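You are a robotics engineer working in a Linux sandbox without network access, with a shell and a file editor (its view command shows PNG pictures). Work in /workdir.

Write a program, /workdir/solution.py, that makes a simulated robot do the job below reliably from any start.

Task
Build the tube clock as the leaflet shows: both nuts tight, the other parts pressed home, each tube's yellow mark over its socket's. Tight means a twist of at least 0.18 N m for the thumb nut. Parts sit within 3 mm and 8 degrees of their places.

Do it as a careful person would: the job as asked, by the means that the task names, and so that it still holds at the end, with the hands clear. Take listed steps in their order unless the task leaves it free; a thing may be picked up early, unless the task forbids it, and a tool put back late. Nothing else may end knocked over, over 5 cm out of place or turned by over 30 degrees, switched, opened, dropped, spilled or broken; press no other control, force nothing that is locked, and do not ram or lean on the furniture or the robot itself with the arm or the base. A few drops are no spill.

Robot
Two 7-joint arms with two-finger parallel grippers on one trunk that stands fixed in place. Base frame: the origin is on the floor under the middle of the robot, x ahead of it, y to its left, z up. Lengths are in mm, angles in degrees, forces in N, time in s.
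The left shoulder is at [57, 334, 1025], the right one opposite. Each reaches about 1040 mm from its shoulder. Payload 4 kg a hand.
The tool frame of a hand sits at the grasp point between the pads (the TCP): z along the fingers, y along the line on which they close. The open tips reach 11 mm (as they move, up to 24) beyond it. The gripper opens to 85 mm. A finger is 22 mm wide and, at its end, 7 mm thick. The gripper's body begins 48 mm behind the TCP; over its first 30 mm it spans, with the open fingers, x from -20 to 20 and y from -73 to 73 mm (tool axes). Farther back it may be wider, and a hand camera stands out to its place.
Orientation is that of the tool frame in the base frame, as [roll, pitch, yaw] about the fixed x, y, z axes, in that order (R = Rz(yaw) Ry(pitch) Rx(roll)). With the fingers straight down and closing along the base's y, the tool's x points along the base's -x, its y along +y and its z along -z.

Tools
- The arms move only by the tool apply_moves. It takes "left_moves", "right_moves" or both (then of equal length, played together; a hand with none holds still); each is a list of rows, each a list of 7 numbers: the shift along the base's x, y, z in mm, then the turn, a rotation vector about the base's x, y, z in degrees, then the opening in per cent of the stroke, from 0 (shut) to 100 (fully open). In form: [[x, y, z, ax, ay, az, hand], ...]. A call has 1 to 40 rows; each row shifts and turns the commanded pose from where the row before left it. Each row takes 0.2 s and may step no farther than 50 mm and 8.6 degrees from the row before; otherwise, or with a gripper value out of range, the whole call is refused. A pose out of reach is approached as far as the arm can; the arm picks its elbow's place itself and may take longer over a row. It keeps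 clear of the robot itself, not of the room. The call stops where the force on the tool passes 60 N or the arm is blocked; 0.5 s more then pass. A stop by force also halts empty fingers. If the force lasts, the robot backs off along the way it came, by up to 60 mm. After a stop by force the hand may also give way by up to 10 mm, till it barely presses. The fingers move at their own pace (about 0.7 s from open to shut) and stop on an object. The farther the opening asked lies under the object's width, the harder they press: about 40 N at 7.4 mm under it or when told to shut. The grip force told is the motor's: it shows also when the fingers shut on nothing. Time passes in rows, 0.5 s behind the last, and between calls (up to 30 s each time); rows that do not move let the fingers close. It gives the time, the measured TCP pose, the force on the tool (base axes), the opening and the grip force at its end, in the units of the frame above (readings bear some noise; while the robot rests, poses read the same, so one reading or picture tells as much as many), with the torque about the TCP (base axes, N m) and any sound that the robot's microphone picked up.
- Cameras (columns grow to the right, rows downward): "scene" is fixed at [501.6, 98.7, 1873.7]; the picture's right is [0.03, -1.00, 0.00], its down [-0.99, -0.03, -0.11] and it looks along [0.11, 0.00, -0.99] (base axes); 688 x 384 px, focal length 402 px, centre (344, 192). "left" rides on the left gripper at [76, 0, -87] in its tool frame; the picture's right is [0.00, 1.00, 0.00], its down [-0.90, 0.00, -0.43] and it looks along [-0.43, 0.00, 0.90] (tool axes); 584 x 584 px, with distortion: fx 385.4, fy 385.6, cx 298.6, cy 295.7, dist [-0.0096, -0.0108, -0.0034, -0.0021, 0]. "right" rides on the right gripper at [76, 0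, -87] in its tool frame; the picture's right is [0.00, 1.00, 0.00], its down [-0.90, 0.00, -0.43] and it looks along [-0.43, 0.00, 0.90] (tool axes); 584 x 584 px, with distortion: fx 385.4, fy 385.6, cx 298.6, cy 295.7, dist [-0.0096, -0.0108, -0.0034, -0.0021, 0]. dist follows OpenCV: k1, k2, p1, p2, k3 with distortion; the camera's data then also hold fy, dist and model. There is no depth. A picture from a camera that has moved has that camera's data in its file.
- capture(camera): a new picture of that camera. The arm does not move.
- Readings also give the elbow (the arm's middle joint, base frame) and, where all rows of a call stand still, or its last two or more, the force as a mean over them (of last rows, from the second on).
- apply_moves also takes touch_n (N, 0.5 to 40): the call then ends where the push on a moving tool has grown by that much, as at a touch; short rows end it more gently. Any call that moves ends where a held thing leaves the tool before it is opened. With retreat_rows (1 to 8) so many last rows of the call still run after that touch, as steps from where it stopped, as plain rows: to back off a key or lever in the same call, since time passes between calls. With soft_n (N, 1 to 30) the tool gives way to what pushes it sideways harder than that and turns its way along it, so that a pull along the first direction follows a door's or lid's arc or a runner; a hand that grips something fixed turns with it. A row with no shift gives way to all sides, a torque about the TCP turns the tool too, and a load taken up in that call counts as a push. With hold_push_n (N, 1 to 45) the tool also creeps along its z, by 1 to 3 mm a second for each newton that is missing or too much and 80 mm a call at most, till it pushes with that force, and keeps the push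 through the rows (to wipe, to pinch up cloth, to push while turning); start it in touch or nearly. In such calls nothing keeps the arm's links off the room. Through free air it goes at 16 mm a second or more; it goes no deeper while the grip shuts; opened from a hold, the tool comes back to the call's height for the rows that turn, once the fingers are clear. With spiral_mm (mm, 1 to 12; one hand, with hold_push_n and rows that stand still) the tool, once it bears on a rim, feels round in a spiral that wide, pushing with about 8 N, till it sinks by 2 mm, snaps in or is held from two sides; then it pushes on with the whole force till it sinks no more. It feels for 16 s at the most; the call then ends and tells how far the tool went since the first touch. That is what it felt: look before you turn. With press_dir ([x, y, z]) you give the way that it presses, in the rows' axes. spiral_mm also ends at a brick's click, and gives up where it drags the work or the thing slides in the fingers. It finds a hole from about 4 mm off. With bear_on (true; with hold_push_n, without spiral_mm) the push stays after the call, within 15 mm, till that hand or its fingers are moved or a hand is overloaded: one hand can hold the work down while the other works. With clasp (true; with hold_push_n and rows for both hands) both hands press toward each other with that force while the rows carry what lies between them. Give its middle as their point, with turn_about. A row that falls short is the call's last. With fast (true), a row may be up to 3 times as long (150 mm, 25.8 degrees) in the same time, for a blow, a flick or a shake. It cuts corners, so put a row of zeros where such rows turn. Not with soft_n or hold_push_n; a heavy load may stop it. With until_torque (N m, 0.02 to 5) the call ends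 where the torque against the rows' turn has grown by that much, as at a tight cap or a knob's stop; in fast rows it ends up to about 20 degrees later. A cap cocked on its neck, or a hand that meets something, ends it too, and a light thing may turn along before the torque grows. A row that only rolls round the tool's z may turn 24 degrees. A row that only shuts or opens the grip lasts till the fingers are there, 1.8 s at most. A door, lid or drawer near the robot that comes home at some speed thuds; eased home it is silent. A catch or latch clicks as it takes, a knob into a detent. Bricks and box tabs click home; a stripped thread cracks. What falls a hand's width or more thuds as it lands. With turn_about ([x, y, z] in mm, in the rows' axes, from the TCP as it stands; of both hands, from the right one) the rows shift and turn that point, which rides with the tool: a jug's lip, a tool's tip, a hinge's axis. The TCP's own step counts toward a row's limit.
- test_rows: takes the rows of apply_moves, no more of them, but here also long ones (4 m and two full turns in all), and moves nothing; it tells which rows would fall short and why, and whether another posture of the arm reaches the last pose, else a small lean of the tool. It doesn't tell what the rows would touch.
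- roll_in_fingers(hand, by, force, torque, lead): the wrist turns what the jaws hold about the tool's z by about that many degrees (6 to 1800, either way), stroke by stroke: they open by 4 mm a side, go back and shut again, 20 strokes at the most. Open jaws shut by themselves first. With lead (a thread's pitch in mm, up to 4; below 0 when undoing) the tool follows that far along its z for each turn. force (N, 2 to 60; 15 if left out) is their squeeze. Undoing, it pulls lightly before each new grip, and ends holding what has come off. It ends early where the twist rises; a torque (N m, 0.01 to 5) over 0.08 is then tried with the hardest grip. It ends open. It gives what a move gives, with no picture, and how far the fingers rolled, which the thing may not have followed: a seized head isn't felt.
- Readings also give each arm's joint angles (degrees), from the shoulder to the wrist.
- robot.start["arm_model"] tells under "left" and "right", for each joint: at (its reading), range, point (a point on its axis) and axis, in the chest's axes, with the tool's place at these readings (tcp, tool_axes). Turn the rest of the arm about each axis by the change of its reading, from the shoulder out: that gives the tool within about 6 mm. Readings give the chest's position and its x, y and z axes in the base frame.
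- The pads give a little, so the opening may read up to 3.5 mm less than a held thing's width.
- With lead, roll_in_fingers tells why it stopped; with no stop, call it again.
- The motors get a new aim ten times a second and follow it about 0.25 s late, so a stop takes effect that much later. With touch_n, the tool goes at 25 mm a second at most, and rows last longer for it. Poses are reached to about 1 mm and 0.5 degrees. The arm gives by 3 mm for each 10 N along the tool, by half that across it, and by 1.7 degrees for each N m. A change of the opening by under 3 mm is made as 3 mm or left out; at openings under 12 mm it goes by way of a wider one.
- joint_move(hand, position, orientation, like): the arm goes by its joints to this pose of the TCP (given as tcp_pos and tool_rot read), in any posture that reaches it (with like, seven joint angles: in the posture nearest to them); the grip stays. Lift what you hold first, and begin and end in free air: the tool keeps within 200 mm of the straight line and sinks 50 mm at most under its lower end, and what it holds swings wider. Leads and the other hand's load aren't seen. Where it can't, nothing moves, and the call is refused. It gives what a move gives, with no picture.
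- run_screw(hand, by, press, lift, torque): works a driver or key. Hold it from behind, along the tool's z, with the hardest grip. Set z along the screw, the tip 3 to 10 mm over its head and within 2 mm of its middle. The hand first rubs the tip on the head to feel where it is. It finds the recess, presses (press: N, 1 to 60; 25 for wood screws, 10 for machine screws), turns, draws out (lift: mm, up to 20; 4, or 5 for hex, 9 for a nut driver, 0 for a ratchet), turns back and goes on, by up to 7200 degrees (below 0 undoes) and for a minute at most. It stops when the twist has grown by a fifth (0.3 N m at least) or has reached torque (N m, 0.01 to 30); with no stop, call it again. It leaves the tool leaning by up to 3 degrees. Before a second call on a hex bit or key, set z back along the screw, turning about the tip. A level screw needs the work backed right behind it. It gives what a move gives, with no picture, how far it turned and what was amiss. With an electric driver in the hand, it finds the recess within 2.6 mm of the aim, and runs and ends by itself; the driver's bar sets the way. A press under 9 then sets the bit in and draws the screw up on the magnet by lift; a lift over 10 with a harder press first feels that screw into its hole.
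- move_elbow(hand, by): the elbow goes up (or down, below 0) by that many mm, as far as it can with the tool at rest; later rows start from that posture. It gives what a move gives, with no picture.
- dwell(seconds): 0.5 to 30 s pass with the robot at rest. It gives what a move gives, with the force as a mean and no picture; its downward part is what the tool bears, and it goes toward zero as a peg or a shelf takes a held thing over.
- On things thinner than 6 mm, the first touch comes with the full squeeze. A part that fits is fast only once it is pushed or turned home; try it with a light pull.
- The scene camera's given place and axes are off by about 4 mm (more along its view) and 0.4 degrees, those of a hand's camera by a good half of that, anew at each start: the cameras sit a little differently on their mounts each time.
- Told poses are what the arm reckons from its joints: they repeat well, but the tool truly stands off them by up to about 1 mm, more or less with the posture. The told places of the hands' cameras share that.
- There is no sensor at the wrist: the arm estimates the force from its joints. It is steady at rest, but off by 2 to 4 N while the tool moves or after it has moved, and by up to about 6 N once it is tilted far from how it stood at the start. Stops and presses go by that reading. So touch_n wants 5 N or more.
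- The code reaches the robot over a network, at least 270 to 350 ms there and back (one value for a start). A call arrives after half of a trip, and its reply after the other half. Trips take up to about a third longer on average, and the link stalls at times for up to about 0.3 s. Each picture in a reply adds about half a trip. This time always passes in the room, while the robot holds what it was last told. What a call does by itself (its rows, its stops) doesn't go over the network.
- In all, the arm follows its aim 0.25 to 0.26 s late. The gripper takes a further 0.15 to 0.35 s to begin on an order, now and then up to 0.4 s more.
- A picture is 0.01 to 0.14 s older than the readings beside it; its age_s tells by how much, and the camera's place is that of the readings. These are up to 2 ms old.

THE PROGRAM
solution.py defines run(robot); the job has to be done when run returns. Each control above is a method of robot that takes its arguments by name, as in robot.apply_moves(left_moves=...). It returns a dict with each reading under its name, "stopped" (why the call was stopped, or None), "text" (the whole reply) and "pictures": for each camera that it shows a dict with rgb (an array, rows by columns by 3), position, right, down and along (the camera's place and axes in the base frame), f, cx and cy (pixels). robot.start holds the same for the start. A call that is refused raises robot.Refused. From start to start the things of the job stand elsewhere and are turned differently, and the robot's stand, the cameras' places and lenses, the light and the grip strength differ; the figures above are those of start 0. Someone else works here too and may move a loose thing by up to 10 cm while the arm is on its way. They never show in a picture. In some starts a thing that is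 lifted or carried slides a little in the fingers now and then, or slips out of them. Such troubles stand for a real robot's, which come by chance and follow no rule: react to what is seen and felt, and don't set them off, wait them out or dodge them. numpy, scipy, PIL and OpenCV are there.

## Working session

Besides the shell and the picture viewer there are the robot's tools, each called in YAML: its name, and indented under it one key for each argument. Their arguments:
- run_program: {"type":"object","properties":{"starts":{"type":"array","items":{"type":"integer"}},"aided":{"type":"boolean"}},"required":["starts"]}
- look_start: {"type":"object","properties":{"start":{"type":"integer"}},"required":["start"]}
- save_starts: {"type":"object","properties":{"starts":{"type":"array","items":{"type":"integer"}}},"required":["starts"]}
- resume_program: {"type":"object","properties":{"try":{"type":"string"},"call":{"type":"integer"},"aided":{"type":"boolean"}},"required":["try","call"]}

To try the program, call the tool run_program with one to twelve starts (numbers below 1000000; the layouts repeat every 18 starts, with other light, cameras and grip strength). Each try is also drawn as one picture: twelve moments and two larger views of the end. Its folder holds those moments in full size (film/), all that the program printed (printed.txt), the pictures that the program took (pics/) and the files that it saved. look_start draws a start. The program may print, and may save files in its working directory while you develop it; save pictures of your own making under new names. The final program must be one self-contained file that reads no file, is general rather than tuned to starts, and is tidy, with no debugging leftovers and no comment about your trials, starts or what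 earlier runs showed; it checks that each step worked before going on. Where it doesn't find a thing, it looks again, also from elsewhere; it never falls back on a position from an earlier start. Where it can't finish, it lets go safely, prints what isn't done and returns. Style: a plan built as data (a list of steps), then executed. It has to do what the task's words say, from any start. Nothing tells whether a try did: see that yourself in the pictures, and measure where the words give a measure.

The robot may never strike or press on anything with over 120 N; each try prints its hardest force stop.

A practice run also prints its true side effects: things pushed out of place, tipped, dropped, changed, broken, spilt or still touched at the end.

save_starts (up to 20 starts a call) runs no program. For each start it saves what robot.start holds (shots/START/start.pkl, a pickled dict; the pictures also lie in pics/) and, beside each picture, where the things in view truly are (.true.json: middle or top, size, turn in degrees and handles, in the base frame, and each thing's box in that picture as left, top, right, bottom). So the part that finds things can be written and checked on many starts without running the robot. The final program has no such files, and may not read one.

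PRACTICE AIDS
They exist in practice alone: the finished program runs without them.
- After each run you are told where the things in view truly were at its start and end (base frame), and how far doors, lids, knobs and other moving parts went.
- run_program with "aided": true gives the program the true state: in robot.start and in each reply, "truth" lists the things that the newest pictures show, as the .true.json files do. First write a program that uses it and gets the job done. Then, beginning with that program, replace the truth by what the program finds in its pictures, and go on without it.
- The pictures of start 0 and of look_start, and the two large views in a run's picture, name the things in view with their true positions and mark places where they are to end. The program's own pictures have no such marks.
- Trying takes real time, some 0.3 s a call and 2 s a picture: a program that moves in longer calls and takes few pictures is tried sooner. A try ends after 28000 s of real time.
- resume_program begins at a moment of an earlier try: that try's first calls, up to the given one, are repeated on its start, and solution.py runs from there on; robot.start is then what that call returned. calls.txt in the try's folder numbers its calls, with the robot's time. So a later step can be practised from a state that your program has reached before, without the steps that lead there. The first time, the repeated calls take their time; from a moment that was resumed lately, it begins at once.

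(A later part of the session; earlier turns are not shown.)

```bash
cd /workdir && cat dev/src/a_geo.py dev/src/f_arm.py dev/src/g_find.py
```

```text
# ---------------------------------------------------------------- poses

UP = np.array([0.0, 0.0, 1.0])


def unit(v):
    v = np.asarray(v, float)
    return v / (np.linalg.norm(v, axis=-1, keepdims=True) + 1e-12)


def frame(R=None, p=(0, 0, 0)):
    T = np.eye(4)
    if R is not None:
        T[:3, :3] = R
    T[:3, 3] = p
    return T


def shift(x=0.0, y=0.0, z=0.0):
    return frame(None, (x, y, z))


def turn(axis, degrees):
    if isinstance(axis, str):
        axis = np.eye(3)["xyz".index(axis)]
    return frame(cv2.Rodrigues(unit(axis) * np.radians(degrees))[0])


def raised(T, level):
    return shift(z=max(level - T[2, 3], 0)) @ T


def inv(T):
    return frame(T[:3, :3].T, -T[:3, :3].T @ T[:3, 3])


def put(T, points):
    return np.asarray(points, float) @ T[:3, :3].T + T[:3, 3]


def rotvec(R):
    return Rotation.from_matrix(R[:3, :3]).as_rotvec(degrees=True)


def nudged(T, step):
    """T shifted by step[:3] (mm) and turned about its own origin by step[3:] (degrees)."""
    R = cv2.Rodrigues(np.radians(np.asarray(step[3:], float)))[0]
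    return frame(R @ T[:3, :3], T[:3, 3] + step[:3])


def gap(A, B):
    """The step that takes pose A to pose B."""
    return np.r_[B[:3, 3] - A[:3, 3], rotvec(B[:3, :3] @ A[:3, :3].T)]


def small(step, mm, degrees):
    return np.linalg.norm(step[:3]) < mm and np.linalg.norm(step[3:]) < degrees


def angle(a, b):
    return float(np.degrees(np.arccos(np.clip(unit(a) @ unit(b), -1, 1))))


def heading(T):
    return float(np.degrees(np.arctan2(T[1, 0], T[0, 0])))


def axes_zy(z, y):
    """The rotation whose z axis is z and whose y axis lies nearest to y."""
    z = unit(z)
    x = unit(np.cross(y, z))
    return np.array([x, np.cross(z, x), z]).T


def lattice(*axes):
    return np.array(list(itertools.product(*axes)), float)
# ---------------------------------------------------------------- the arms

UPPER_ARM, FOREARM, WRIST_TO_TCP = 420.8, 314.3, 309.5
SWIVEL, SWIVEL_RANGE, EASY_JOINTS = np.radians(35), np.radians((-35, 70)), np.array([180, 180, 180, 180, 120, 180, 180])
ROW_MM, ROW_DEGREES, ROWS_A_CALL, SWING_LEVEL = 45.0, 8.0, 40, 1000.0


class Trouble(Exception):
    """A step didn't go as it should."""


def signed_angle(a, b, axis):
    return np.degrees(np.arctan2((np.cross(a, b) * axis).sum(-1), (a * b).sum(-1)))


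def between(A, B, step=ROW_MM, winding=0):
    """Poses from A (left out) to B: the tool's z swings the short way, and its roll makes so many more turns."""
    axis = np.cross(A[:3, 2], B[:3, 2])
    axis = axis if np.linalg.norm(axis) > 1e-6 else A[:3, 0]
    swing = angle(A[:3, 2], B[:3, 2])
    roll = signed_angle((turn(axis, swing) @ A)[:3, 0], B[:3, 0], B[:3, 2]) + 360 * winding
    way = B[:3, 3] - A[:3, 3]
    n = int(np.ceil(max(1, np.linalg.norm(way) / step, np.hypot(swing, roll) / ROW_DEGREES)))
    return [frame((turn(axis, s * swing) @ A @ turn("z", s * roll))[:3, :3], A[:3, 3] + s * way)
            for s in np.arange(1, n + 1) / n]


class Arm:
    """One arm with its gripper and camera. Its poses are in the frame that both arms share."""

    def __init__(self, robot, name):
        self.robot, self.name, self.side = robot, name, 1 if name == "left" else -1
        self.model = {key: np.array(value) for key, value in robot.start["arm_model"][name].items()}
        self.chest = np.array(robot.start["chest position"])
        self.shoulder = self.chest + self.model["point"][0] * (1, 1, 0)
        self.limits = np.clip(self.model["range"].T, -EASY_JOINTS, EASY_JOINTS).T
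        self.berth = shift(420, self.side * 480, 1060) @ downward()
        self.mount, self.cast, self.opening, self.partner = MOUNT, np.ones(3), STROKE, None
        self.part, self.grasp, self.held, self.flaw, self.snapped = None, None, 0.0, 0.0, False
        self.read(robot.start)
        self.pose = self.measured

    def read(self, reply):
        def value(key):
            return np.array(reply[f"{self.name}_{key}"], float)
        self.measured = frame(Rotation.from_euler("xyz", value("tool_rot"), degrees=True).as_matrix(), value("tcp_pos"))
        self.width, self.joints = float(value("width")), value("joint angles")
        self.stopped, self.text = reply["stopped"], reply["text"]
        self.snapped |= any("snap" in line for line in self.text.splitlines() if line.startswith("heard"))

    def call(self, control, **arguments):
        try:
            reply = getattr(self.robot, control)(**arguments)
        except self.robot.Refused as refusal:
            raise Trouble(f"the {self.name} arm refused a move: {refusal}") from refusal
        self.read(reply)
        self.partner.read(reply)

    def pose_at(self, joints):
        """The tool's pose at these joint angles."""
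        T = shift(*self.chest)
        for point, axis, by in zip(self.model["point"], self.model["axis"], joints - self.model["at"]):
            T = T @ shift(*point) @ turn(axis, by) @ shift(*-point)
        return T @ frame(self.model["tool_axes"].T, self.model["tcp"])

    def skeleton(self, poses, straightest=False):
        """The elbow's and the wrist's places, with the elbow as it usually is or where it leaves the wrist least bent."""
        wrist = poses[..., :3, 3] - WRIST_TO_TCP * poses[..., :3, 2]
        span = np.linalg.norm(wrist - self.shoulder, axis=-1, keepdims=True)
        ahead = (wrist - self.shoulder) / span
        foot = (UPPER_ARM ** 2 - FOREARM ** 2 + span ** 2) / (2 * span)
        up = unit(UP - ahead[..., 2:] * ahead)
        out, swivel = self.side * np.cross(up, ahead), SWIVEL
        if straightest:
            swivel = np.clip(np.arctan2(*(-(poses[..., :3, 2] * way).sum(-1, keepdims=True) for way in (out, up))), *SWIVEL_RANGE)
        radius = np.sqrt(np.maximum(UPPER_ARM ** 2 - foot ** 2, 1))
        return self.shoulder + foot * ahead + radius * (np.cos(swivel) * up + np.sin(swivel) * out), wrist

    def posture(self, poses):
        """The joint angles for these poses, and the reach (mm) that is left."""
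        elbow, wrist = self.skeleton(poses)
        links = [UP, unit(elbow - self.shoulder), unit(wrist - elbow), poses[..., :3, 2]]
        hinges = [np.array([0, 1.0, 0])] + [unit(np.cross(a, b)) for a, b in zip(links, links[1:])]
        hinges.append(-poses[..., :3, 1])
        joints = []
        for k, link in enumerate(links):
            joints.append(signed_angle(hinges[k], hinges[k + 1], link) * (self.side if k else -self.side))
            if k < 3:
                joints.append(signed_angle(link, links[k + 1], hinges[k + 1]))
        return np.stack(joints, -1), UPPER_ARM + FOREARM - np.linalg.norm(wrist - self.shoulder, axis=-1)

    def strain(self, poses, caution=1):
        """How awkward these poses are for the arm: 0 at ease, inf if out of reach."""
        (joints, spare), (elbow, wrist) = self.posture(poses), self.skeleton(poses, True)
        bend = np.degrees(np.arccos(np.clip((unit(wrist - elbow) * poses[..., :3, 2]).sum(-1), -1, 1)))
        room = np.minimum(joints - self.limits[:, 0], self.limits[:, 1] - joints)
        least = np.minimum(np.minimum(room[..., :6].min(-1), bend - 8), spare)
        strain = np.maximum(1 - least / (30 * caution), 0) + 2 * np.maximum(1 - room[..., 6] / (30 * caution), 0)
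        return np.where(least < 7, np.inf, strain)

    def within_reach(self, T):
        """The pose, drawn towards the shoulder if it lies too far out."""
        way = self.shoulder - put(T, (0, 0, -WRIST_TO_TCP))
        return shift(*unit(way) * max(np.linalg.norm(way) + 7 - UPPER_ARM - FOREARM, 0)) @ T

    def wound(self, A, B, step=ROW_MM):
        """The poses from A to B, rolling the way that keeps the last joint off its stops."""
        def worst(poses):
            rolls = np.unwrap(self.posture(np.array([A, *poses]))[0][:, 6], period=360)
            return np.abs(rolls - 360 * np.round((rolls[0] - self.joints[6]) / 360))[-1]
        return min((between(A, B, step, winding) for winding in (0, -1, 1)), key=worst)

    def rows(self, poses):
        return [[*map(float, gap(A, B)), self.opening / STROKE * 100] for A, B in zip([self.pose, *poses], poses)]

    def follow(self, poses, **options):
        """Moves through the poses; tells whether the tool got to the last one."""
        for first in range(0, len(poses), ROWS_A_CALL):
            some = poses[first:first + ROWS_A_CALL]
            self.call("apply_moves", **{self.name + "_moves": self.rows(some)}, **options)
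            arrived = not self.stopped and "out of reach" not in self.text and small(gap(self.measured, some[-1]), 15, 10)
            self.pose = some[-1] if arrived else self.measured
            if not arrived:
                return False
        return True

    def go(self, goal, step=ROW_MM, **options):
        return self.follow(between(self.pose, goal, step), **options)

    def stay(self, rows=1, **options):
        self.follow([self.pose] * rows, **options)
        if options:
            self.pose = self.measured

    def grip(self, opening):
        self.opening = float(np.clip(opening, 0, STROKE))
        self.stay()

    def command(self, control, **arguments):
        self.call(control, hand=self.name, **arguments)
        self.pose = self.measured

    def swing(self, goal):
        """Goes by the joints to the goal, in the arm's usual posture; in stages if it can't be done at once."""
        def move(T, like):
            self.command("joint_move", position=T[:3, 3].tolist(), like=like.tolist(),
                         orientation=Rotation.from_matrix(T[:3, :3]).as_euler("xyz", degrees=True).tolist())
        usual = self.posture(goal)[0]
        try:
            move(goal, usual)
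        except Trouble:
            for joints in np.linspace(self.joints, usual, 9)[1:-1]:
                with contextlib.suppress(Trouble):
                    move(self.within_reach(raised(self.pose_at(joints), SWING_LEVEL)), joints)
            move(goal, usual)

    def picture(self):
        return self.robot.capture(camera=self.name)["pictures"][self.name]

    def calibrate(self, pictures):
        """Finds the camera's seat on the hand and its colour cast from pictures of the bench."""
        self.mount = find_mount(pictures, self.width)
        slacks = (0.7, 0.17, 0.2), (0.5, 0.1, 0.12), (0.35, 0.08, 0.1)
        self.cast = np.median([colour_gain(self.view(picture).bench, np.ones(3), slacks) for picture in pictures], 0)

    def view(self, picture):
        view = View(picture)
        view.tool = view.told @ inv(MOUNT)
        view.T = view.tool @ self.mount
        view.free = ~view.covered(hand_shape(self.width), view.tool)
        floor = view.on_level(lattice(*[np.arange(4, n, 8) for n in view.size[::-1]])[:, ::-1], MAT_Z)
        bench = view.free[4::8, 4::8].ravel() & (np.abs(floor[:, :2] - (750, 0)) < (280, 650)).all(1)
        view.bench = view.smooth[4::8, 4::8].reshape(-1, 3)[bench]
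        view.colours = colour_bins(view.smooth * colour_gain(view.bench, self.cast))
        view.colours[[0, -1]] = view.colours[:, [0, -1]] = -1
        view.bins = np.where(view.free, view.colours, -1)
        return view

    def look(self):
        view = self.view(self.picture())
        self.pose = view.tool
        return view
# ---------------------------------------------------------------- finding things

CELL = 2.0
COUNTS = {"base": 1, "plate": 1, "rack": 2, "lamp": 2, "tube": 6, "driver": 1, "power": 1, "timer": 1, "knob": 2, "nut": 2}
KEY_COLOURS = {"base": ["white"], "plate": ["brass"], "rack": ["black"], "lamp": ["orange"], "tube": ["black"],
               "driver": ["green"], "power": ["red", "yellow"], "timer": ["navy"], "nut": ["silver"],
               "knob": ["black", "yellow"]}
SPIN_STEPS = {"driver": 180, "power": 180, "timer": 90, "tube": 15, "base": 180}


def attitudes(kind):
    """The ways in which a thing of this kind can lie, as poses."""
    upright, flipped, on_side = np.eye(4), turn("x", 180), turn("x", 90)
    if kind in MODULES:
        ways = [(upright, 20), (flipped, 20), (turn("x", 100), 20), (turn("x", -100), 20), (turn("y", 90), 30), (turn("y", -90), 30)]
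        ways += [(turn(axis, lean), 30) for axis in "xy" for lean in (-32, 32)]
    elif kind == "tube":
        ways = [(on_side @ turn("z", roll), 12) for roll in (90, 180, 270)] + [(turn("x", lean), 12) for lean in (76, 104)]
    elif kind in ("nut", "knob"):
        ways = [(upright, 360), (flipped, 360), (turn("x", 28), 45), (turn("x", 56), 30), (on_side, 30)]
    elif kind == "lamp":
        ways = [(upright, 360), (on_side, 15)]
    else:
        ways = [(upright, 6)]
    return np.array([turn("z", yaw) @ way for way, step in ways for yaw in range(0, 360, step)])


class Bench:
    """The work top: the mat, and a map of the heights of all that stands on it."""

    def __init__(self, views):
        self.grid = np.stack(np.meshgrid(*(np.arange(*span, CELL) for span in BENCH), indexing="ij"), -1)
        blue = ndimage.binary_opening(self.evidence(views, "mat", MAT_Z) > 0.2, iterations=4)
        patches = ndimage.label(blue)[0]
        blue &= np.bincount(patches.ravel())[patches] > 500
        if not blue.any():
            raise Trouble("the mat isn't in view")
        corners = cv2.boxPoints(cv2.minAreaRect(self.grid[blue].astype(np.float32)))
        self.mat = Solid([(*corner, z) for corner in corners for z in (MAT_Z - MAT_THICKNESS, MAT_Z)], "mat")
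        self.on_table, self.misled = self.grid[..., 0] > corners[:, 0].min() - 12, []
        self.ground = self.with_things(np.full(blue.shape, MAT_Z - MAT_THICKNESS), [(Shape([self.mat]), np.eye(4))])

    def lookups(self, views, material, z):
        """For each view and cell, how much the colour seen at height z speaks for the material (nan if unseen)."""
        points = np.dstack([self.grid, np.broadcast_to(z, self.grid.shape[:2])])
        for view in views:
            u, v = np.moveaxis(np.clip(view.pixel(points) + 0.5, 0, np.array(view.size) - 1).astype(int), -1, 0)
            yield np.where(view.bins[v, u] >= 0, EVIDENCE[NAMES.index(material)][view.bins[v, u]], np.nan)

    def evidence(self, views, material, z):
        seen = np.array(list(self.lookups(views, material, z)))
        return np.nansum(seen, 0) / np.maximum(np.isfinite(seen).sum(0), 1)

    def cells(self, points):
        index = np.rint((points[..., :2] - BENCH[:, 0]) / CELL).astype(int)
        return tuple(np.moveaxis(np.clip(index, 0, np.array(self.grid.shape[:2]) - 1), -1, 0))

    def with_things(self, heights, things):
        """The map of heights with these shapes standing in it."""
        heights = heights.copy()
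        for shape, T in things:
            for solid in shape.solids:
                (i0, i1), (j0, j1) = self.cells(np.array([put(T, solid.points).min(0), put(T, solid.points).max(0)]))
                patch = heights[i0:i1 + 1, j0:j1 + 1]
                above = np.c_[self.grid[i0:i1 + 1, j0:j1 + 1].reshape(-1, 2), np.full(patch.size, 2000.0)]
                np.maximum(patch, 2000 - solid.entry(put(inv(T), above), -T[None, 2, :3]).reshape(patch.shape), out=patch)
        return heights

    def footprint(self, things, margin):
        taken = self.with_things(np.zeros(self.ground.shape), things) > 0
        return ndimage.distance_transform_edt(~taken, CELL) <= margin if taken.any() else taken

    def occupied(self, views):
        """The cells that show something other than the mat or the table."""
        return (self.evidence(views, "ground", self.ground + 9) < 0) & self.on_table

    def clutter(self, views, things):
        """The likely heights of the things that aren't known: what is left when all lines of sight to the ground are cut away."""
        heights = np.where(sum(np.isfinite(seen) for seen in self.lookups(views, "ground", self.ground)), 0, 110.0)
        views = [copy.copy(view) for view in views]
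        for view in views:
            known = np.any([view.covered(shape, T) for shape, T in things], 0)
            view.bins = np.where(cv2.dilate(known.astype(np.uint8), np.ones((7, 7))) > 0, -1, view.colours)
            view.bins[~view.free] = -1
        solid = self.on_table.copy()
        for rise in range(4, 110, 6):
            seen = np.array(list(self.lookups(views, "ground", self.ground + rise)))
            against = ndimage.uniform_filter(np.nan_to_num(seen, nan=-0.3), (1, 3, 3)).max(0)
            solid &= ndimage.binary_opening((against < 0.2) & np.isfinite(seen).any(0), iterations=2)
            heights[solid] = rise + 3
        posts, count = ndimage.label(heights > 40)
        for post in (posts == n + 1 for n in range(count)):
            slim = 22 - CELL * np.sqrt(post.sum() / np.pi)
            if slim > 0:
                heights = np.maximum(heights, heights[post].max() * (ndimage.distance_transform_edt(~post, CELL) < slim))
        return self.ground + heights * self.on_table

    def around(self, point, radius):
        return (np.linalg.norm(self.grid - point[:2], axis=2) < radius) & self.on_table

    def lying(self, shape, way, places, rest):
        """For each of the places, the pose in which the shape rests there in this attitude."""
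        poses, under = np.tile(way, (len(places), 1, 1)), put(way, shape.hull)
        poses[:, :2, 3] = places - put(way, shape.centre)[:2]
        poses[:, 2, 3] = (rest[self.cells(poses[:, None, :3, 3] + under)] - under[:, 2]).max(1)
        return poses

    def traced(self, kind, views, place, rest):
        """Poses near the place that are found by edges alone, as a mirroring thing needs it."""
        shape, trials = SHAPES[kind], []
        leans = [turn("z", yaw) @ turn("x", lean) for lean in (25, 42, 58, 90) for yaw in range(0, 360, 24)]
        places = place + lattice(*[np.arange(-7, 7.1, 1.0)] * 2)
        for way in (np.eye(4), turn("x", 180), *leans):
            poses = self.lying(shape, way, places, rest)
            T = poses[len(poses) // 2]
            shifts = poses[:, :3, 3] - T[:3, 3]
            strength = sum((edge_sweep(shape, T, view, shifts) for view in showing(views, shape, T)[-3:]), 0 * shifts[:, 0])
            trials.append((strength.max() * (1.15 if T[2, 2] > 0.99 else 1), poses[strength.argmax()]))
        prior = firmness([2, 2, 2, 6, 6, 6])
        return [fit_edges(shape, T, showing(views, shape, T), prior, (4, 3, 2, 2), 1.0)[0]
                for strength, T in sorted(trials, key=lambda trial: -trial[0])[:6] if strength]

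    def candidates(self, kind, views, where, rest, count):
        """The likeliest poses of things of this kind that lie in the cells 'where' on the heights 'rest'."""
        shape, turns = SHAPES[kind], attitudes(kind)
        keyed = np.max([self.evidence(views, material, rest + 9) for material in KEY_COLOURS[kind]], 0) > 0.2
        where = where & (ndimage.distance_transform_edt(~keyed, CELL) < 0.7 * shape.radius - 5)
        step = 2 if shape.radius < 50 else 4
        places = self.grid[::step, ::step][where[::step, ::step]]
        if not len(places):
            return []
        scores, found = np.array([LOOKS[kind].scores(self.lying(shape, way, places, rest), views, 1.5) for way in turns]), []
        while len(found) < count and scores.max() > 0.1:
            place = places[scores.max(0).argmax()]
            near = np.linalg.norm(places - place, axis=1) < min(0.8 * shape.radius, 25)
            here, fits = np.where(near, scores, -1), []
            while len(fits) < 3 and here.max() > max(0.1, scores.max() - 0.15):
                a, k = np.unravel_index(here.argmax(), here.shape)
                T = self.lying(shape, turns[a], places[[k]], rest)[0]
                fits.append(settle(kind, T, views, 3, 15 if shape.radius < 25 else 8))
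                here[turns[:, :3, 2] @ turns[a, :3, 2] > 0.9] = -1
            fits += self.traced(kind, views, place, rest) if kind == "nut" else []
            found.append(max(((T, merit(kind, T, views) - self.oddness(kind, T, rest)) for T in fits), key=lambda fit: fit[1]))
            scores[:, near] = -1
        return sorted(found, key=lambda fit: -fit[1])

    def oddness(self, kind, T, rest):
        """What speaks against a pose: that it floats or is sunk, isn't upright, or has misled before."""
        under = put(T, SHAPES[kind].hull)
        floating = abs((under[:, 2] - rest[self.cells(under)]).min())
        misled = sum(other == kind and np.linalg.norm(place - middle(kind, T)) < 12 for other, place in self.misled)
        return np.clip(0.03 * (floating - 2), 0, 0.15) + 0.05 * (kind != "tube" and T[2, 2] < 0.97) + 0.2 * misled

    def search(self, kind, views, where, rest, count):
        """Leads to so many things of this kind and to some runners-up, each a pose and how sure it is."""
        found = []
        for T, sureness in self.candidates(kind, views, where, rest, 2 * count + 8):
            if all(np.linalg.norm(middle(kind, T) - middle(kind, P)) > 0.55 * SHAPES[kind].radius for P, _ in found):
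                if len(found) < count and sureness > 0.6:
                    explain(views, SHAPES[kind], T)
                found.append((T, sureness))
        return found


def middle(kind, T):
    return put(T, SHAPES[kind].centre)


def showing(views, shape, T):
    points = put(T, shape.centre + np.vstack([share * (shape.hull - shape.centre) for share in (0.4, 0.7, 1)]))
    return [view for view in views if view.shows(view.pixel(points)).mean() > 0.25]


def best_spin(kind, T, views, rim=1.0):
    """Of the poses that differ from T by a turn about the part's own z, the one that the colours bear out best."""
    spins = np.array([T @ turn("z", spin) for spin in range(0, 360, SPIN_STEPS.get(kind, 360))])
    return spins[(LOOKS[kind].scores(spins, views, rim) + 0.01 * (np.arange(len(spins)) == 0)).argmax()]


def settle(kind, T, views, mm, degrees):
    """The pose of a lying thing that is known to within about so many mm and degrees."""
    big, views = SHAPES[kind].radius > 50, showing(views, SHAPES[kind], T)
    if not views:
        return T
    spread = np.array([mm, mm, mm, 0.2, 0.2, degrees / 3] if big else [mm, mm, mm, degrees, degrees, degrees])
    T, _ = LOOKS[kind].climb(T, views, spread)
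    T, _ = LOOKS[kind].climb(best_spin(kind, T, views), views, spread / 2, rounds=4)
    T, _ = fit_edges(SHAPES[kind], T, views, firmness(spread / 2), (4, 3, 2, 2), 1.5 if big else 1.0)
    if kind == "plate":
        slides = np.arange(-110, 110, 0.5)[:, None] * T[:3, 0]
        T = shift(*slides[sum(edge_sweep(PLATE_HOLES, T, view, slides, 0.7) for view in views).argmax()]) @ T
        T, _ = fit_edges(SHAPES[kind], T, views, firmness(spread / 2), (3, 2, 2), 1.5)
    return T


def support(kind, T, views, rim, screens=()):
    """How well the pictures' colours, and how well their edges, bear out a thing at this pose."""
    views = showing(views, SHAPES[kind], T)
    if not views:
        return np.array([-1.0, 0.0])
    _, miss, weight = map(np.concatenate, zip(*(edge_terms(SHAPES[kind], T, view, 2, 1.5, screens) for view in views)))
    return np.array([LOOKS[kind].scores(T[None], views, rim)[0], ((np.abs(miss) < 1) * weight).sum() / (len(miss) + 10)])


def merit(kind, T, views, rim=2.5, screens=()):
    """How sure it is that a thing has this pose; rim weighs the ground around it."""
    return support(kind, T, views, rim, screens) @ ((0.5, 1) if kind == "nut" else (1, 0.5))


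def explain(views, shape, T):
    """Marks the pixels that a known thing accounts for, so that they speak for nothing else."""
    for colour in {solid.colour for solid in shape.solids} - {"clear"}:
        piece = Shape([solid for solid in shape.solids if solid.colour == colour])
        for view in (view for view in views if view.shows(view.pixel(put(T, piece.corners))).any()):
            mask = cv2.dilate(view.covered(piece, T).astype(np.uint8), np.ones((3, 3))) > 0
            mask[mask] = (EVIDENCE[NAMES.index(colour)][view.bins[mask]] > 0) & (view.bins[mask] >= 0)
            view.bins[mask] = EXPLAINED


def mark_areas(T, view, spins):
    """For each turn of a tube about its axis, the area (square mm) in the picture that speaks for its yellow mark."""
    face, areas = lattice(np.arange(-2.8, 2.9, 0.4), (-10.55, -10.2), np.arange(10.7, 16.4, 0.4)), []
    eye = put(inv(T), view.eye)
    for spin in spins:
        points = put(turn("z", spin), face)
        sight = unit((eye - points)[:, :2])
        ahead, beside = (points[:, :2] * sight).sum(1), points[:, 0] * sight[:, 1] - points[:, 1] * sight[:, 0]
        uv = np.rint(view.pixel(put(T, points[(ahead > 0) | (np.abs(beside) > 10.1)]))).astype(int)
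        uv = uv[view.shows(uv)]
        areas.append(EVIDENCE[NAMES.index("yellow")][view.colours.take(np.unique(uv @ (1, view.size[0])))].sum())
    return np.array(areas) * (np.linalg.norm(eye) / view.K[0, 0]) ** 2


def spun(T, views):
    """A tube's pose, turned about its axis to where the pictures show its mark; and the area that they show of it."""
    spins, areas = np.arange(-180, 180, 1.5), 0
    ring = put(T, [put(turn("z", spin), MARK.centre) for spin in spins])
    for view in views:
        seen = mark_areas(T, view, spins)
        screened = ndimage.maximum_filter1d(hidden(ring, view.eye, view.screens), 21, mode="wrap")
        areas += np.maximum(seen, 0) + 0.4 * np.minimum(seen + 8, 0) * ~screened
    areas = ndimage.uniform_filter1d(areas, 3, mode="wrap")
    k = (areas - np.abs(spins) / 30).argmax()
    return T @ turn("z", spins[k]), areas[k]


def slid(kind, shape, T, tool, views):
    """The likeliest poses of a part that may have slid or swung between the pads."""
    slides = lattice(np.arange(-10, 10.1), [0], np.arange(-10, 14.1))
    shifts, trials = slides @ tool[:3, :3].T, []
    for swing in range(-36, 37, 3):
        poses = np.tile(tool @ turn("y", swing) @ inv(tool) @ T, (len(shifts), 1, 1))
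        scores = np.mean([edge_sweep(shape, poses[0], view, shifts, 2.0) for view in views], 0) / 8
        poses[:, :3, 3] += shifts
        scores += LOOKS[kind].scores(poses, views, 0.3) - np.linalg.norm(slides, axis=1) / 400 - abs(swing) / 1200
        trials.append((scores.max(), poses[scores.argmax()]))
    return [pose for _, pose in sorted(trials, key=lambda trial: -trial[0])[:3]]


def held_pose(kind, T, tool, views):
    """The pose of a part that is thought to lie at T between the pads of the tool, and how well it is borne out."""
    shape, paired = BARE_TUBE if kind == "tube" else SHAPES[kind], len(views) > 1
    sight = axes_zy(middle(kind, T) - views[0].eye, tool[:3, 1])
    prior = firmness([2, 0.4, 2, 0.5, 3, 0.5], tool) if paired else firmness([2, 0.3, 0.15, 0.3, 0.3, 0.3], sight)
    if kind == "plate":
        prior += firmness([99, 99, 99, 0.02, 99, 0.05], T)

    def fitted(T):
        T, _ = fit_edges(shape, T, views, prior, (6, 4, 3, 2, 2), 0.7)
        if kind == "tube":
            T, area = spun(T, views)
            if area > 8:
                loose = np.linalg.inv(prior) + 9 * np.outer(*[np.r_[0, 0, 0, T[:3, 2]]] * 2)
                T, _ = fit_edges(SHAPES[kind], T, views, np.linalg.inv(loose), (2, 2, 2), 0.7)
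        return T, support(kind, T, views, 0.3) @ (0.25, 1)
    kept = fitted(T)
    other = max(map(fitted, slid(kind, shape, T, tool, views)), key=lambda fit: fit[1])
    return other if other[1] > kept[1] + (0.04 if paired else 0.2) else kept
```

```bash
cd /workdir && cat dev/src/b_shapes.py dev/src/c_view.py dev/src/d_fit.py dev/src/d_look.py
```

```text
# ---------------------------------------------------------------- shapes

SEE_THROUGH = ("clear", "smoke")


class Solid:
    """A convex piece of a part, with its colour; 'edges' tells whether its outline is crisp."""

    def __init__(self, points, colour, edges=True):
        points = np.asarray(points, float)
        hull = ConvexHull(points)
        self.colour, self.points = colour, points[hull.vertices]
        self.planes = hull.equations[np.unique(hull.equations.round(4) + 0.0, axis=0, return_index=True)[1]]
        self.triangles, self.facing = points[hull.simplices], hull.equations[:, :3]
        self.centre = (self.points.min(0) + self.points.max(0)) / 2
        self.radius = np.linalg.norm(self.points - self.centre, axis=1).max()
        self.edges = [np.r_[points[np.delete(corners, k)].ravel(), self.facing[i], self.facing[j]]
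                      for i, corners in enumerate(hull.simplices) for k, j in enumerate(hull.neighbors[i])
                      if edges and i < j and self.facing[i] @ self.facing[j] < 0.9995]

    def moved(self, T, edges):
        return Solid(put(T, self.points), self.colour, edges and bool(self.edges))

    def entry(self, origins, directions):
        """For each ray, the multiple of its direction at which it enters the solid (inf if never)."""
        height = origins @ self.planes[:, :3].T + self.planes[:, 3]
        rate = directions @ self.planes[:, :3].T
        t = -height / np.where(np.abs(rate) < 1e-9, 1e-9, rate)
        enter = np.where(rate <= -1e-9, t, -np.inf).max(1)
        leave = np.where(rate > -1e-9, t, np.inf).min(1)
        return np.where((enter < leave) & (leave > 0), enter, np.inf)

    def distance(self, points):
        return (points @ self.planes[:, :3].T + self.planes[:, 3]).max(1)


def box(x, y, z, colour, edges=True):
    """Each of x, y and z is a (from, to) pair, or a half width about zero."""
    spans = [(-s, s) if np.isscalar(s) else s for s in (x, y, z)]
    return Solid(list(itertools.product(*spans)), colour, edges)


def lathe(profile, colour, at=(0, 0), sides=24, edges=True, phase=0.0):
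    """A round piece about an upright axis; profile is a list of (radius, z)."""
    a = np.radians(phase) + np.arange(sides) * 2 * np.pi / sides
    rings = [np.c_[at[0] + r * np.cos(a), at[1] + r * np.sin(a), np.full(sides, z)] for r, z in profile]
    return Solid(np.vstack(rings), colour, edges)


class Shape:
    """A rigid thing made of solids, in its own frame."""

    def __init__(self, solids):
        self.solids = solids
        self.opaque = [s for s in solids if s.colour not in SEE_THROUGH]
        self.corners = np.vstack([s.points for s in solids])
        self.hull = self.corners[np.unique((lattice(*[(-1, -0.4, 0.4, 1)] * 3) @ self.corners.T).argmax(1))]
        self.centre = (self.corners.min(0) + self.corners.max(0)) / 2
        self.radius = np.linalg.norm(self.corners - self.centre, axis=1).max()
        self.edges = np.array([e for s in solids for e in s.edges]).reshape(-1, 4, 3)

    def blocks(self, points, eye):
        """Which of the points this shape hides from the eye."""
        rays = eye - points
        reach = np.linalg.norm(rays, axis=1)
        rays = rays / reach[:, None]
        origins, hidden = points + 0.15 * rays, np.zeros(len(points), bool)
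        for solid in self.opaque:
            near = np.flatnonzero(~hidden & (np.linalg.norm(np.cross(solid.centre - origins, rays), axis=1)
                                             < solid.radius))
            if len(near):
                hidden[near] = solid.entry(origins[near], rays[near]) < reach[near]
        return hidden

    def outline(self, eye, spacing):
        """Points on the solids' outlines as far as they show from the eye, and the outlines' directions."""
        a, b, n0, n1 = self.edges.transpose(1, 0, 2)
        sight = unit(eye - (a + b) / 2)
        shown = (n0 * sight).sum(1) * (n1 * sight).sum(1) < 0
        a, b = a[shown], b[shown]
        ends = np.cumsum(np.linalg.norm(b - a, axis=1))
        marks = np.arange(spacing / 2, ends[-1], spacing)
        k = np.searchsorted(ends, marks)
        along = unit(b - a)[k]
        points = b[k] - along * (ends[k] - marks)[:, None]
        seen = ~self.blocks(points + 0.03 * unit(n0 + n1)[shown][k], eye)
        return points[seen], along[seen]


def hidden(points, eye, screens):
    """Which of the points are hidden from the eye by any of these shapes at their poses."""
    return np.any([np.zeros(len(points), bool), *(shape.blocks(put(inv(T), points), put(inv(T), eye)) for shape, T in screens)], 0)

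# ---------------------------------------------------------------- pictures

class View:
    """A picture with its distortion taken out, and the pose of its camera."""

    def __init__(self, picture, pose=None):
        self.K = np.array([[picture["f"], 0, picture["cx"]],
                           [0, picture.get("fy", picture["f"]), picture["cy"]], [0, 0, 1.0]])
        self.rgb = np.ascontiguousarray(picture["rgb"])
        self.size = self.rgb.shape[1::-1]
        if picture.get("dist") is not None:
            maps = cv2.initUndistortRectifyMap(self.K, np.array(picture["dist"], float), None, self.K,
                                               self.size, cv2.CV_32FC1)
            self.rgb = cv2.remap(self.rgb, *maps, cv2.INTER_CUBIC, borderMode=cv2.BORDER_REPLICATE)
        u, _, vt = np.linalg.svd(np.array([picture["right"], picture["down"], picture["along"]]).T)
        self.told = frame(u @ vt, picture["position"])
        self.T = self.told if pose is None else pose
        self.free, self.screens = np.ones(self.rgb.shape[:2], bool), []
        self.smooth = cv2.GaussianBlur(self.rgb.astype(np.float32), (0, 0), 0.6)

    @property
    def eye(self):
        return self.T[:3, 3]

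    def pixel(self, points, T=None):
        T = self.T if T is None else T
        q = (np.asarray(points, float) - T[:3, 3]) @ T[:3, :3]
        return q[..., :2] / np.maximum(q[..., 2:], 1.0) * np.diag(self.K)[:2] + self.K[:2, 2]

    def rays(self, pixels):
        q = (np.asarray(pixels, float) - self.K[:2, 2]) / np.diag(self.K)[:2]
        return unit(np.concatenate([q, np.ones(q.shape[:-1] + (1,))], -1) @ self.T[:3, :3].T)

    def on_level(self, pixels, z):
        d = self.rays(pixels)
        return self.eye + d * ((z - self.eye[2]) / np.minimum(d[..., 2:], -1e-3))

    def covered(self, shape, T):
        """The pixels that this shape takes up."""
        mask = np.zeros(self.size[::-1], np.uint8)
        for solid in shape.solids:
            points = put(T, solid.points)
            if ((points - self.eye) @ self.T[:3, 2]).min() > 3:
                cv2.fillConvexPoly(mask, cv2.convexHull(np.rint(self.pixel(points)).astype(np.int32)), 1)
        return mask > 0

    def screen(self, shape, T, point):
        """Leaves out the pixels of those small solids of the shape that stand in front of the point."""
        sight = unit((point - self.eye) * (1, 1, 0))
        front = [solid for solid in shape.solids if solid.radius < 90 and (put(T, solid.centre) - point) @ sight < -6]
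        if front:
            self.free &= ~self.covered(Shape(front), T)
            self.bins[~self.free] = -1

    def shows(self, pixels, margin=3):
        u, v = np.rint(pixels[..., 0]).astype(int), np.rint(pixels[..., 1]).astype(int)
        inside = (u >= margin) & (v >= margin) & (u < self.size[0] - margin) & (v < self.size[1] - margin)
        return inside & self.free[np.clip(v, 0, self.size[1] - 1), np.clip(u, 0, self.size[0] - 1)]


def sample(image, pixels):
    """The image's values at a two-dimensional array of pixels."""
    return cv2.remap(image, pixels.astype(np.float32), None, cv2.INTER_LINEAR, borderMode=cv2.BORDER_REPLICATE)


def edge_matches(view, points, along, reach):
    """Near each projected edge point, the picture's own edge: its pixel, the normal and a weight."""
    uv = view.pixel(points)
    tangent = view.pixel(points + 0.5 * along) - uv
    keep = view.shows(uv, reach + 2) & (np.linalg.norm(tangent, axis=1) > 0.1)
    points, uv, tangent = points[keep], uv[keep], unit(tangent[keep])
    if not len(uv):
        return points, uv, uv, np.zeros(0)
    normal = tangent[:, ::-1] * [1, -1]
    steps = np.arange(-reach - 1, reach + 1.01, 0.5)
    across = uv[:, None] + steps[:, None] * normal[:, None]
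    profile = sum(sample(view.smooth, across + s * tangent[:, None]) for s in (-1.2, 0, 1.2)) / 3
    slope = np.linalg.norm(profile[:, 2:] - profile[:, :-2], axis=2)
    inner, steps = slope[:, 1:-1], steps[2:-2]
    peak = (inner >= slope[:, :-2]) & (inner > slope[:, 2:])
    merit = peak * np.sqrt(inner) * np.exp(-0.5 * (steps / (0.7 * reach)) ** 2)
    k, n = merit.argmax(1), np.arange(len(uv))
    a, b, c = slope[n, k], slope[n, k + 1], slope[n, k + 2]
    offset = steps[k] + 0.25 * np.clip((a - c) / np.minimum(a - 2 * b + c, -1e-6), -2, 2)
    weight = np.clip((b - 4) / 16, 0, 1) * peak[n, k]
    return points, uv + offset[:, None] * normal, normal, weight

# ---------------------------------------------------------------- fitting shapes to pictures

def firmness(sigmas, R=np.eye(3)):
    """The weight matrix of a pose that is known to within these spreads (mm, degrees) along the axes R."""
    A = np.kron(np.eye(2), R[:3, :3])
    return A @ np.diag(np.asarray(sigmas, float) ** -2) @ A.T


def edge_terms(shape, T, view, reach, spacing, screens=()):
    """How the shape's edges at pose T miss those in the picture: slopes, misses (pixels) and weights."""
    points, along = shape.outline(put(inv(T), view.eye), spacing)
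    points, along = put(T, points), along @ T[:3, :3].T
    seen = ~hidden(points, view.eye, [*screens, *view.screens])
    points, found, normal, weight = edge_matches(view, points[seen], along[seen], reach)
    uv = view.pixel(points)
    slope = np.stack([((view.pixel(points + 0.01 * e) - uv) * normal).sum(1) * 100 for e in np.eye(3)], 1)
    return np.c_[slope, np.radians(np.cross(points - T[:3, 3], slope))], ((found - uv) * normal).sum(1), weight


def fit_edges(shape, T, views, prior, reaches=(4, 3, 2, 2), spacing=1.2, screens=()):
    """Draws the shape onto the pictures' edges. Gives the pose and the share of its edges that were met."""
    anchor, met = T, 0.0
    for reach in reaches if views else ():
        J, miss, weight = map(np.concatenate, zip(*(edge_terms(shape, T, v, reach, spacing, screens) for v in views)))
        if len(miss) < 12:
            return T, 0.0
        step = np.zeros(6)
        for width in (0.6, 0.4, 0.3):
            w = weight / (1 + ((miss - J @ step) / (width * reach)) ** 2) ** 2
            step = np.linalg.solve(J.T @ (J * w[:, None]) + prior, J.T @ (w * miss) - prior @ gap(anchor, T))
        T = nudged(T, step)
        met = float(np.mean((np.abs(miss - J @ step) < 0.8) * weight))
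    return T, met


def edge_sweep(shape, T, view, offsets, spacing=1.5):
    """For each shift of the shape, how strong the picture's edges are along its outline."""
    points, along = shape.outline(put(inv(T), view.eye), spacing)
    points, along = put(T, points), along @ T[:3, :3].T
    seen = view.shows(view.pixel(points))
    if not seen.any():
        return np.zeros(len(offsets))
    points, along = points[seen], along[seen]
    normal = unit(view.pixel(points + 0.5 * along) - view.pixel(points))[:, ::-1] * [1, -1]
    strengths = []
    for first in range(0, len(offsets), 500):
        uv = view.pixel(points + offsets[first:first + 500, None])
        slope = np.linalg.norm(sample(view.smooth, uv + normal) - sample(view.smooth, uv - normal), axis=2)
        strengths.append(np.sqrt(np.minimum(slope, 60)).mean(1))
    return np.concatenate(strengths)


# ---------------------------------------------------------------- the hand

MOUNT = frame(np.array([[0, 1, 0], [-0.9031, 0, -0.4294], [-0.4294, 0, 0.9031]]).T, (75.7, 0, -87))
STROKE = 85.0


def tip_depth(width):
    """How far the finger tips reach beyond the TCP at this opening."""
    return np.sqrt(57.15 ** 2 - (width / 2 - 6) ** 2) - 33.1


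def pads(width):
    """The two finger pads as the hand's camera sees them, in the tool frame."""
    tip, arc = tip_depth(width), np.radians(np.linspace(0, 90, 5))
    rim = [(11, tip - 37.5)] + list(zip(6.3 + 4.7 * np.cos(arc), tip - 4.7 + 4.7 * np.sin(arc)))
    solids = []
    for side in (-1, 1):
        def span(a, b):
            return sorted((side * (width / 2 + a), side * (width / 2 + b)))
        solids += [Solid([(s * x, y, z) for x, z in rim for s in (-1, 1) for y in span(*layer)], "black")
                   for layer in ((0, 1.5), (1.5, 6.55))]
        solids += [box(13.5, span(1.5, 30), (tip - 70, tip - 39), "black", False),
                   box(6.5, span(6.7, 13), (tip - 45, tip - 8), "black", False)]
    return Shape(solids)


def hand_shape(width):
    """The gripper's fingers and palm at this opening, in the tool frame."""
    tip, solids = tip_depth(width), [box(20, 38, (-80, -48), "black", False)]
    for side in (-1, 1):
        def slab(half, *corners):
            return Solid([(x, side * y, z) for x in (-half, half) for y, z in corners], "black", False)
        y = width / 2
        solids += [slab(11.3, (y, tip), (y + 7, tip), (y, tip - 38), (y + 7, tip - 38)),
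                   slab(7, (y + 7, tip - 2), (y + 13.5, tip - 8), (y + 7, tip - 42), (y + 15, tip - 42)),
                   slab(14, (y + 1, tip - 38), (y + 15, tip - 38), (y + 1, tip - 56), (y + 31, tip - 52), (y + 31, tip - 62)),
                   slab(20, (y + 1, tip - 46), (y + 12, tip - 46), (y + 14, tip - 54), (6, -84), (20, -88)),
                   slab(14, (y + 19, tip - 54), (y + 31, tip - 54), (y / 2 + 40, -98), (y / 2 + 52, -92))]
    return Shape(solids)


def find_mount(pictures, width):
    """The camera's pose in the tool frame, from the open fingers, which stay put from picture to picture."""
    views, shape, T = [View(p, MOUNT) for p in pictures], pads(width), np.eye(4)
    mean = View(dict(pictures[0], rgb=np.mean([p["rgb"] for p in pictures], 0).astype(np.uint8)), MOUNT)
    offsets = lattice(np.arange(-10, 10.1, 0.5), np.arange(-10, 10.1, 0.5), np.arange(-10, 10.1, 1.25))
    offsets = offsets @ MOUNT[:3, :3].T
    T[:3, 3] = offsets[edge_sweep(shape, T, mean, offsets).argmax()]
    T, _ = fit_edges(shape, T, views, firmness([4, 4, 4, 0.1, 0.1, 0.1]), (3, 2, 2, 2), 1.0)
    return inv(T) @ MOUNT

# ---------------------------------------------------------------- colours

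MAT, WOOD = (62, 83, 115), (157, 117, 77)
# For each material: how often it shows a gloss, and its colours with their darkest and lightest shade.
MATERIALS = {
    "mat": (0.1, [(MAT, 0.6, 1.3), (MAT, 0.8, 1.2), (MAT, 0.25, 0.9)]),
    "wood": (0.2, [(WOOD, 0.6, 1.3), (WOOD, 0.8, 1.2), (WOOD, 0.2, 0.9), ((135, 106, 80), 0.5, 1.4)]),
    "black": (0.25, [((55, 55, 59), 0.1, 1.6)]),
    "hole": (0.1, [((70, 68, 66), 0.1, 3.0), ((75, 82, 95), 0.2, 2.0)]),
    "white": (0.1, [((233, 227, 224), 0.25, 1.6)]),
    "silver": (0.1, [((190, 190, 194), 0.3, 2.5), ((190, 190, 194), 0.08, 1.2), ((170, 155, 145), 0.3, 1.5)]),
    "mica": (0.1, [((150, 147, 145), 0.3, 1.8), ((90, 92, 98), 0.5, 1.6)]),
    "brass": (0.2, [((206, 161, 70), 0.3, 2.5)]),
    "yellow": (0.15, [((213, 166, 52), 0.2, 1.7)]),
    "orange": (0.15, [((205, 103, 33), 0.3, 1.6)]),
    "red": (0.5, [((150, 50, 48), 0.3, 1.6)]),
    "green": (0.5, [((40, 105, 68), 0.12, 1.5)]),
    "navy": (0.5, [((56, 78, 168), 0.12, 1.5)]),
    "brown": (0.2, [((101, 76, 64), 0.2, 1.6)]),
    "smoke": (0.15, [((55, 55, 59), 0.4, 1.8), ((66, 70, 80), 0.4, 1.6), ((90, 76, 62), 0.4, 1.6),
                     ((120, 85, 62), 0.4, 2.5)]),
}
NAMES, EXPLAINED = [*MATERIALS, "ground", "mirror"], 0
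BINS, LOWEST, BIN_SIZES = (30, 64, 64), np.array([2.25, -1.0, -1.3]), np.array([0.115, 0.04, 0.05])


def tones(rgb):
    """Brightness, redness and yellowness."""
    r, g, b = np.moveaxis(np.log(np.asarray(rgb, np.float32) + 10), -1, 0)
    return np.stack([g, r - g, g - b], -1)


def colour_bins(rgb):
    cell = np.clip(((tones(rgb) - LOWEST) / BIN_SIZES).astype(np.int32), 0, np.array(BINS) - 1)
    return np.ravel_multi_index(tuple(np.moveaxis(cell, -1, 0)), BINS).astype(np.int32)


def evidence_table():
    """How much each colour speaks for each material (-1 to 1) and, in further rows, for lying beside it."""
    random, odds = np.random.default_rng(0), {}
    for name, (glossy, colours) in MATERIALS.items():
        picks = random.integers(len(colours), size=60000)
        rgb, dark, light = (np.array(column, float)[picks] for column in zip(*colours))
        shade = np.exp(random.uniform(np.log(dark), np.log(light)))[:, None]
        gloss = (random.random(len(rgb)) < glossy) * np.exp(random.normal(-3.5, 1.6, len(rgb)))
        seen = 255 * ((rgb / 255) ** 2.2 * shade + gloss[:, None]) ** (1 / 2.2) + random.normal(0, 2, rgb.shape)
        if name not in ("mat", "wood"):
            blur = np.maximum(random.uniform(-0.7, 0.45, len(rgb)), 0)[:, None]
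            seen += blur * (0.85 * np.array([MAT, MAT, WOOD])[random.integers(3, size=len(rgb))] - seen)
        counts = np.bincount(colour_bins(np.clip(seen, 0, 255)), minlength=np.prod(BINS)).reshape(BINS)
        odds[name] = ndimage.gaussian_filter(counts / len(rgb), 1.0).ravel() + 2e-6
    ground, things = (odds["mat"] + odds["wood"]) / 2, np.mean([odds[name] for name in NAMES[2:-2]], 0)
    ratios = [odds[name] / (things if name in ("mat", "wood") else 0.6 * ground + 0.4 * things) for name in MATERIALS]
    table = np.tanh(np.log([*ratios, ground / things]) / 2)
    table = np.vstack([table, np.maximum(table[NAMES.index("silver")], np.minimum(table[-1], -0.1))])
    table = np.vstack([table, np.maximum(table[NAMES.index("ground")], -0.6 * table)]).astype(np.float32)
    table[:, EXPLAINED] = np.repeat([0, 0.3], len(NAMES))
    table[NAMES.index("ground"), EXPLAINED] = 0.3
    return table


EVIDENCE = evidence_table()


def colour_gain(rgb, gain, slacks=((0.6, 0.09, 0.11), (0.35, 0.08, 0.1))):
    """The gains, not far from those given, that lend the mat and the table among these pixels their known colours."""
    for slack in slacks:
        seen, steps = tones(rgb * gain), []
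        for known in (MAT, WOOD):
            near = (np.abs(seen - tones(known)) < slack).all(1)
            steps += [(near.sum(), np.log(known / np.median(rgb[near] * gain, 0)))] if near.sum() > 60 else []
        if steps:
            gain = gain * np.exp(sum(n ** 0.5 * step for n, step in steps) / sum(n ** 0.5 for n, _ in steps))
    return gain


# ---------------------------------------------------------------- matching shapes by their colours

class Looks:
    """What a shape looks like from all sides: points with the material seen there, and a rim of ground."""

    INSIDE, RIM = 72, 32

    def __init__(self, shape):
        self.shape = shape
        self.points = np.ones((11 ** 3, 4, self.INSIDE + self.RIM), np.float32)
        self.materials = np.full((11 ** 3, self.INSIDE + self.RIM), -1, np.int32)

    def draw(self, key):
        shape, random = self.shape, np.random.default_rng(key)
        axes = axes_zy(np.array(np.unravel_index(key, (11, 11, 11))) - 5, (0.37, 0.53, 0.76))
        cell, flat = 0.6 + shape.radius / 90, shape.corners @ axes
        u, v = np.meshgrid(*(np.arange(flat[:, k].min() - 4 - cell, flat[:, k].max() + 4 + cell, cell) for k in (0, 1)))
        origins = np.c_[u.ravel(), v.ravel(), np.full(u.size, 500.0)] @ axes.T
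        order, material = np.full(u.size, np.inf), np.full(u.size, -1)
        for solid in shape.solids:
            near = np.flatnonzero(np.hypot(*((origins - solid.centre) @ axes[:, :2]).T) < solid.radius)
            depth = solid.entry(origins[near], -axes[None, :, 2]) + {"smoke": 1e3, "clear": 2e3}.get(solid.colour, 0)
            first = depth < order[near]
            order[near[first]] = depth[first]
            material[near[first]] = -1 if solid.colour == "clear" else NAMES.index(solid.colour)
        away = ndimage.distance_transform_edt(np.isinf(order).reshape(u.shape), cell)
        nearest = ndimage.distance_transform_edt((material < 0).reshape(u.shape), return_indices=True)[1]
        nearest = np.ravel_multi_index(nearest, u.shape).ravel()
        inside = np.flatnonzero(material >= 0)
        inside = inside[np.lexsort((random.random(len(inside)), material[inside]))]
        share = np.cumsum(np.bincount(material[inside])[material[inside]] ** -0.5)
        inside = inside[np.searchsorted(share, (np.arange(self.INSIDE) + 0.5) / self.INSIDE * share[-1])]
        rim = random.choice(np.flatnonzero(np.abs(away - 1.5 - cell) < 0.9 + cell / 2), self.RIM)
        chosen = np.r_[inside, rim]
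        self.points[key, :3] = (origins[chosen] - order[nearest[chosen], None] % 1e3 * axes[:, 2]).T
        self.materials[key] = np.r_[material[inside], material[nearest[rim]] + len(NAMES)]

    def scores(self, poses, views, rim=1.0):
        """How well the pictures' colours bear out the shape at each of the poses (-1 to 1); rim weighs the rim."""
        total, count = np.zeros(len(poses)), np.zeros(len(poses))
        weights = np.r_[np.ones(self.INSIDE), np.full(self.RIM, rim)].astype(np.float32)
        middles = poses[:, :3, :3] @ self.shape.centre + poses[:, :3, 3]
        for view in views:
            margin = -self.shape.radius * view.K[0, 0] / np.linalg.norm(middles - view.eye, axis=1)
            uv = view.pixel(middles)
            shown = np.flatnonzero(((uv > margin[:, None]) & (uv < view.size - margin[:, None])).all(1))
            for some in (shown[k:k + 600] for k in range(0, len(shown), 600)):
                sight = unit(np.einsum("nji,nj->ni", poses[some, :3, :3], view.eye - middles[some]))
                keys = (np.rint(sight * 5).astype(int) + 5) @ (121, 11, 1)
                for key in np.unique(keys[self.materials[keys, 0] < 0]):
                    self.draw(key)
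                lens = (view.K @ inv(view.T)[:3] @ poses[some]).astype(np.float32)
                q = lens @ self.points[keys]
                u, v = (np.clip(q[:, k] / q[:, 2] + 0.5, 0, view.size[k] - 1).astype(np.int32) for k in (0, 1))
                bins = view.bins.take(v * view.size[0] + u)
                total[some] += (EVIDENCE.take(self.materials[keys] * EVIDENCE.shape[1] + bins) * (bins >= 0)) @ weights
                count[some] += (bins >= 0) @ weights
        return total / np.maximum(count + 25, weights.sum())

    def climb(self, T, views, spread, rounds=8, size=300, rim=1.0, axes=np.eye(3)):
        """The best pose near T. The spread (mm and degrees, along the axes) is where the search begins."""
        random, best = np.random.default_rng(1), np.zeros(6)
        mean, width = np.zeros(6), np.array(spread, float)
        middle = put(T, self.shape.centre)
        for _ in range(rounds):
            steps = np.vstack([best, mean, mean + width * random.normal(size=(size, 6))])
            poses = np.tile(np.eye(4), (len(steps), 1, 1))
            poses[:, :3, :3] = Rotation.from_rotvec(steps[:, 3:] @ axes[:3, :3].T, degrees=True).as_matrix() @ T[:3, :3]
            poses[:, :3, 3] = middle + steps[:, :3] @ axes[:3, :3].T - poses[:, :3, :3] @ self.shape.centre
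            scores = self.scores(poses, views, rim)
            order = np.argsort(0.003 * ((steps / spread) ** 2).sum(1) - scores)
            best, top = steps[order[0]], steps[order[:size // 12]]
            mean, width = top.mean(0), 0.75 * top.std(0) + 0.25 * width
        return poses[order[0]], float(scores[order[0]])
```

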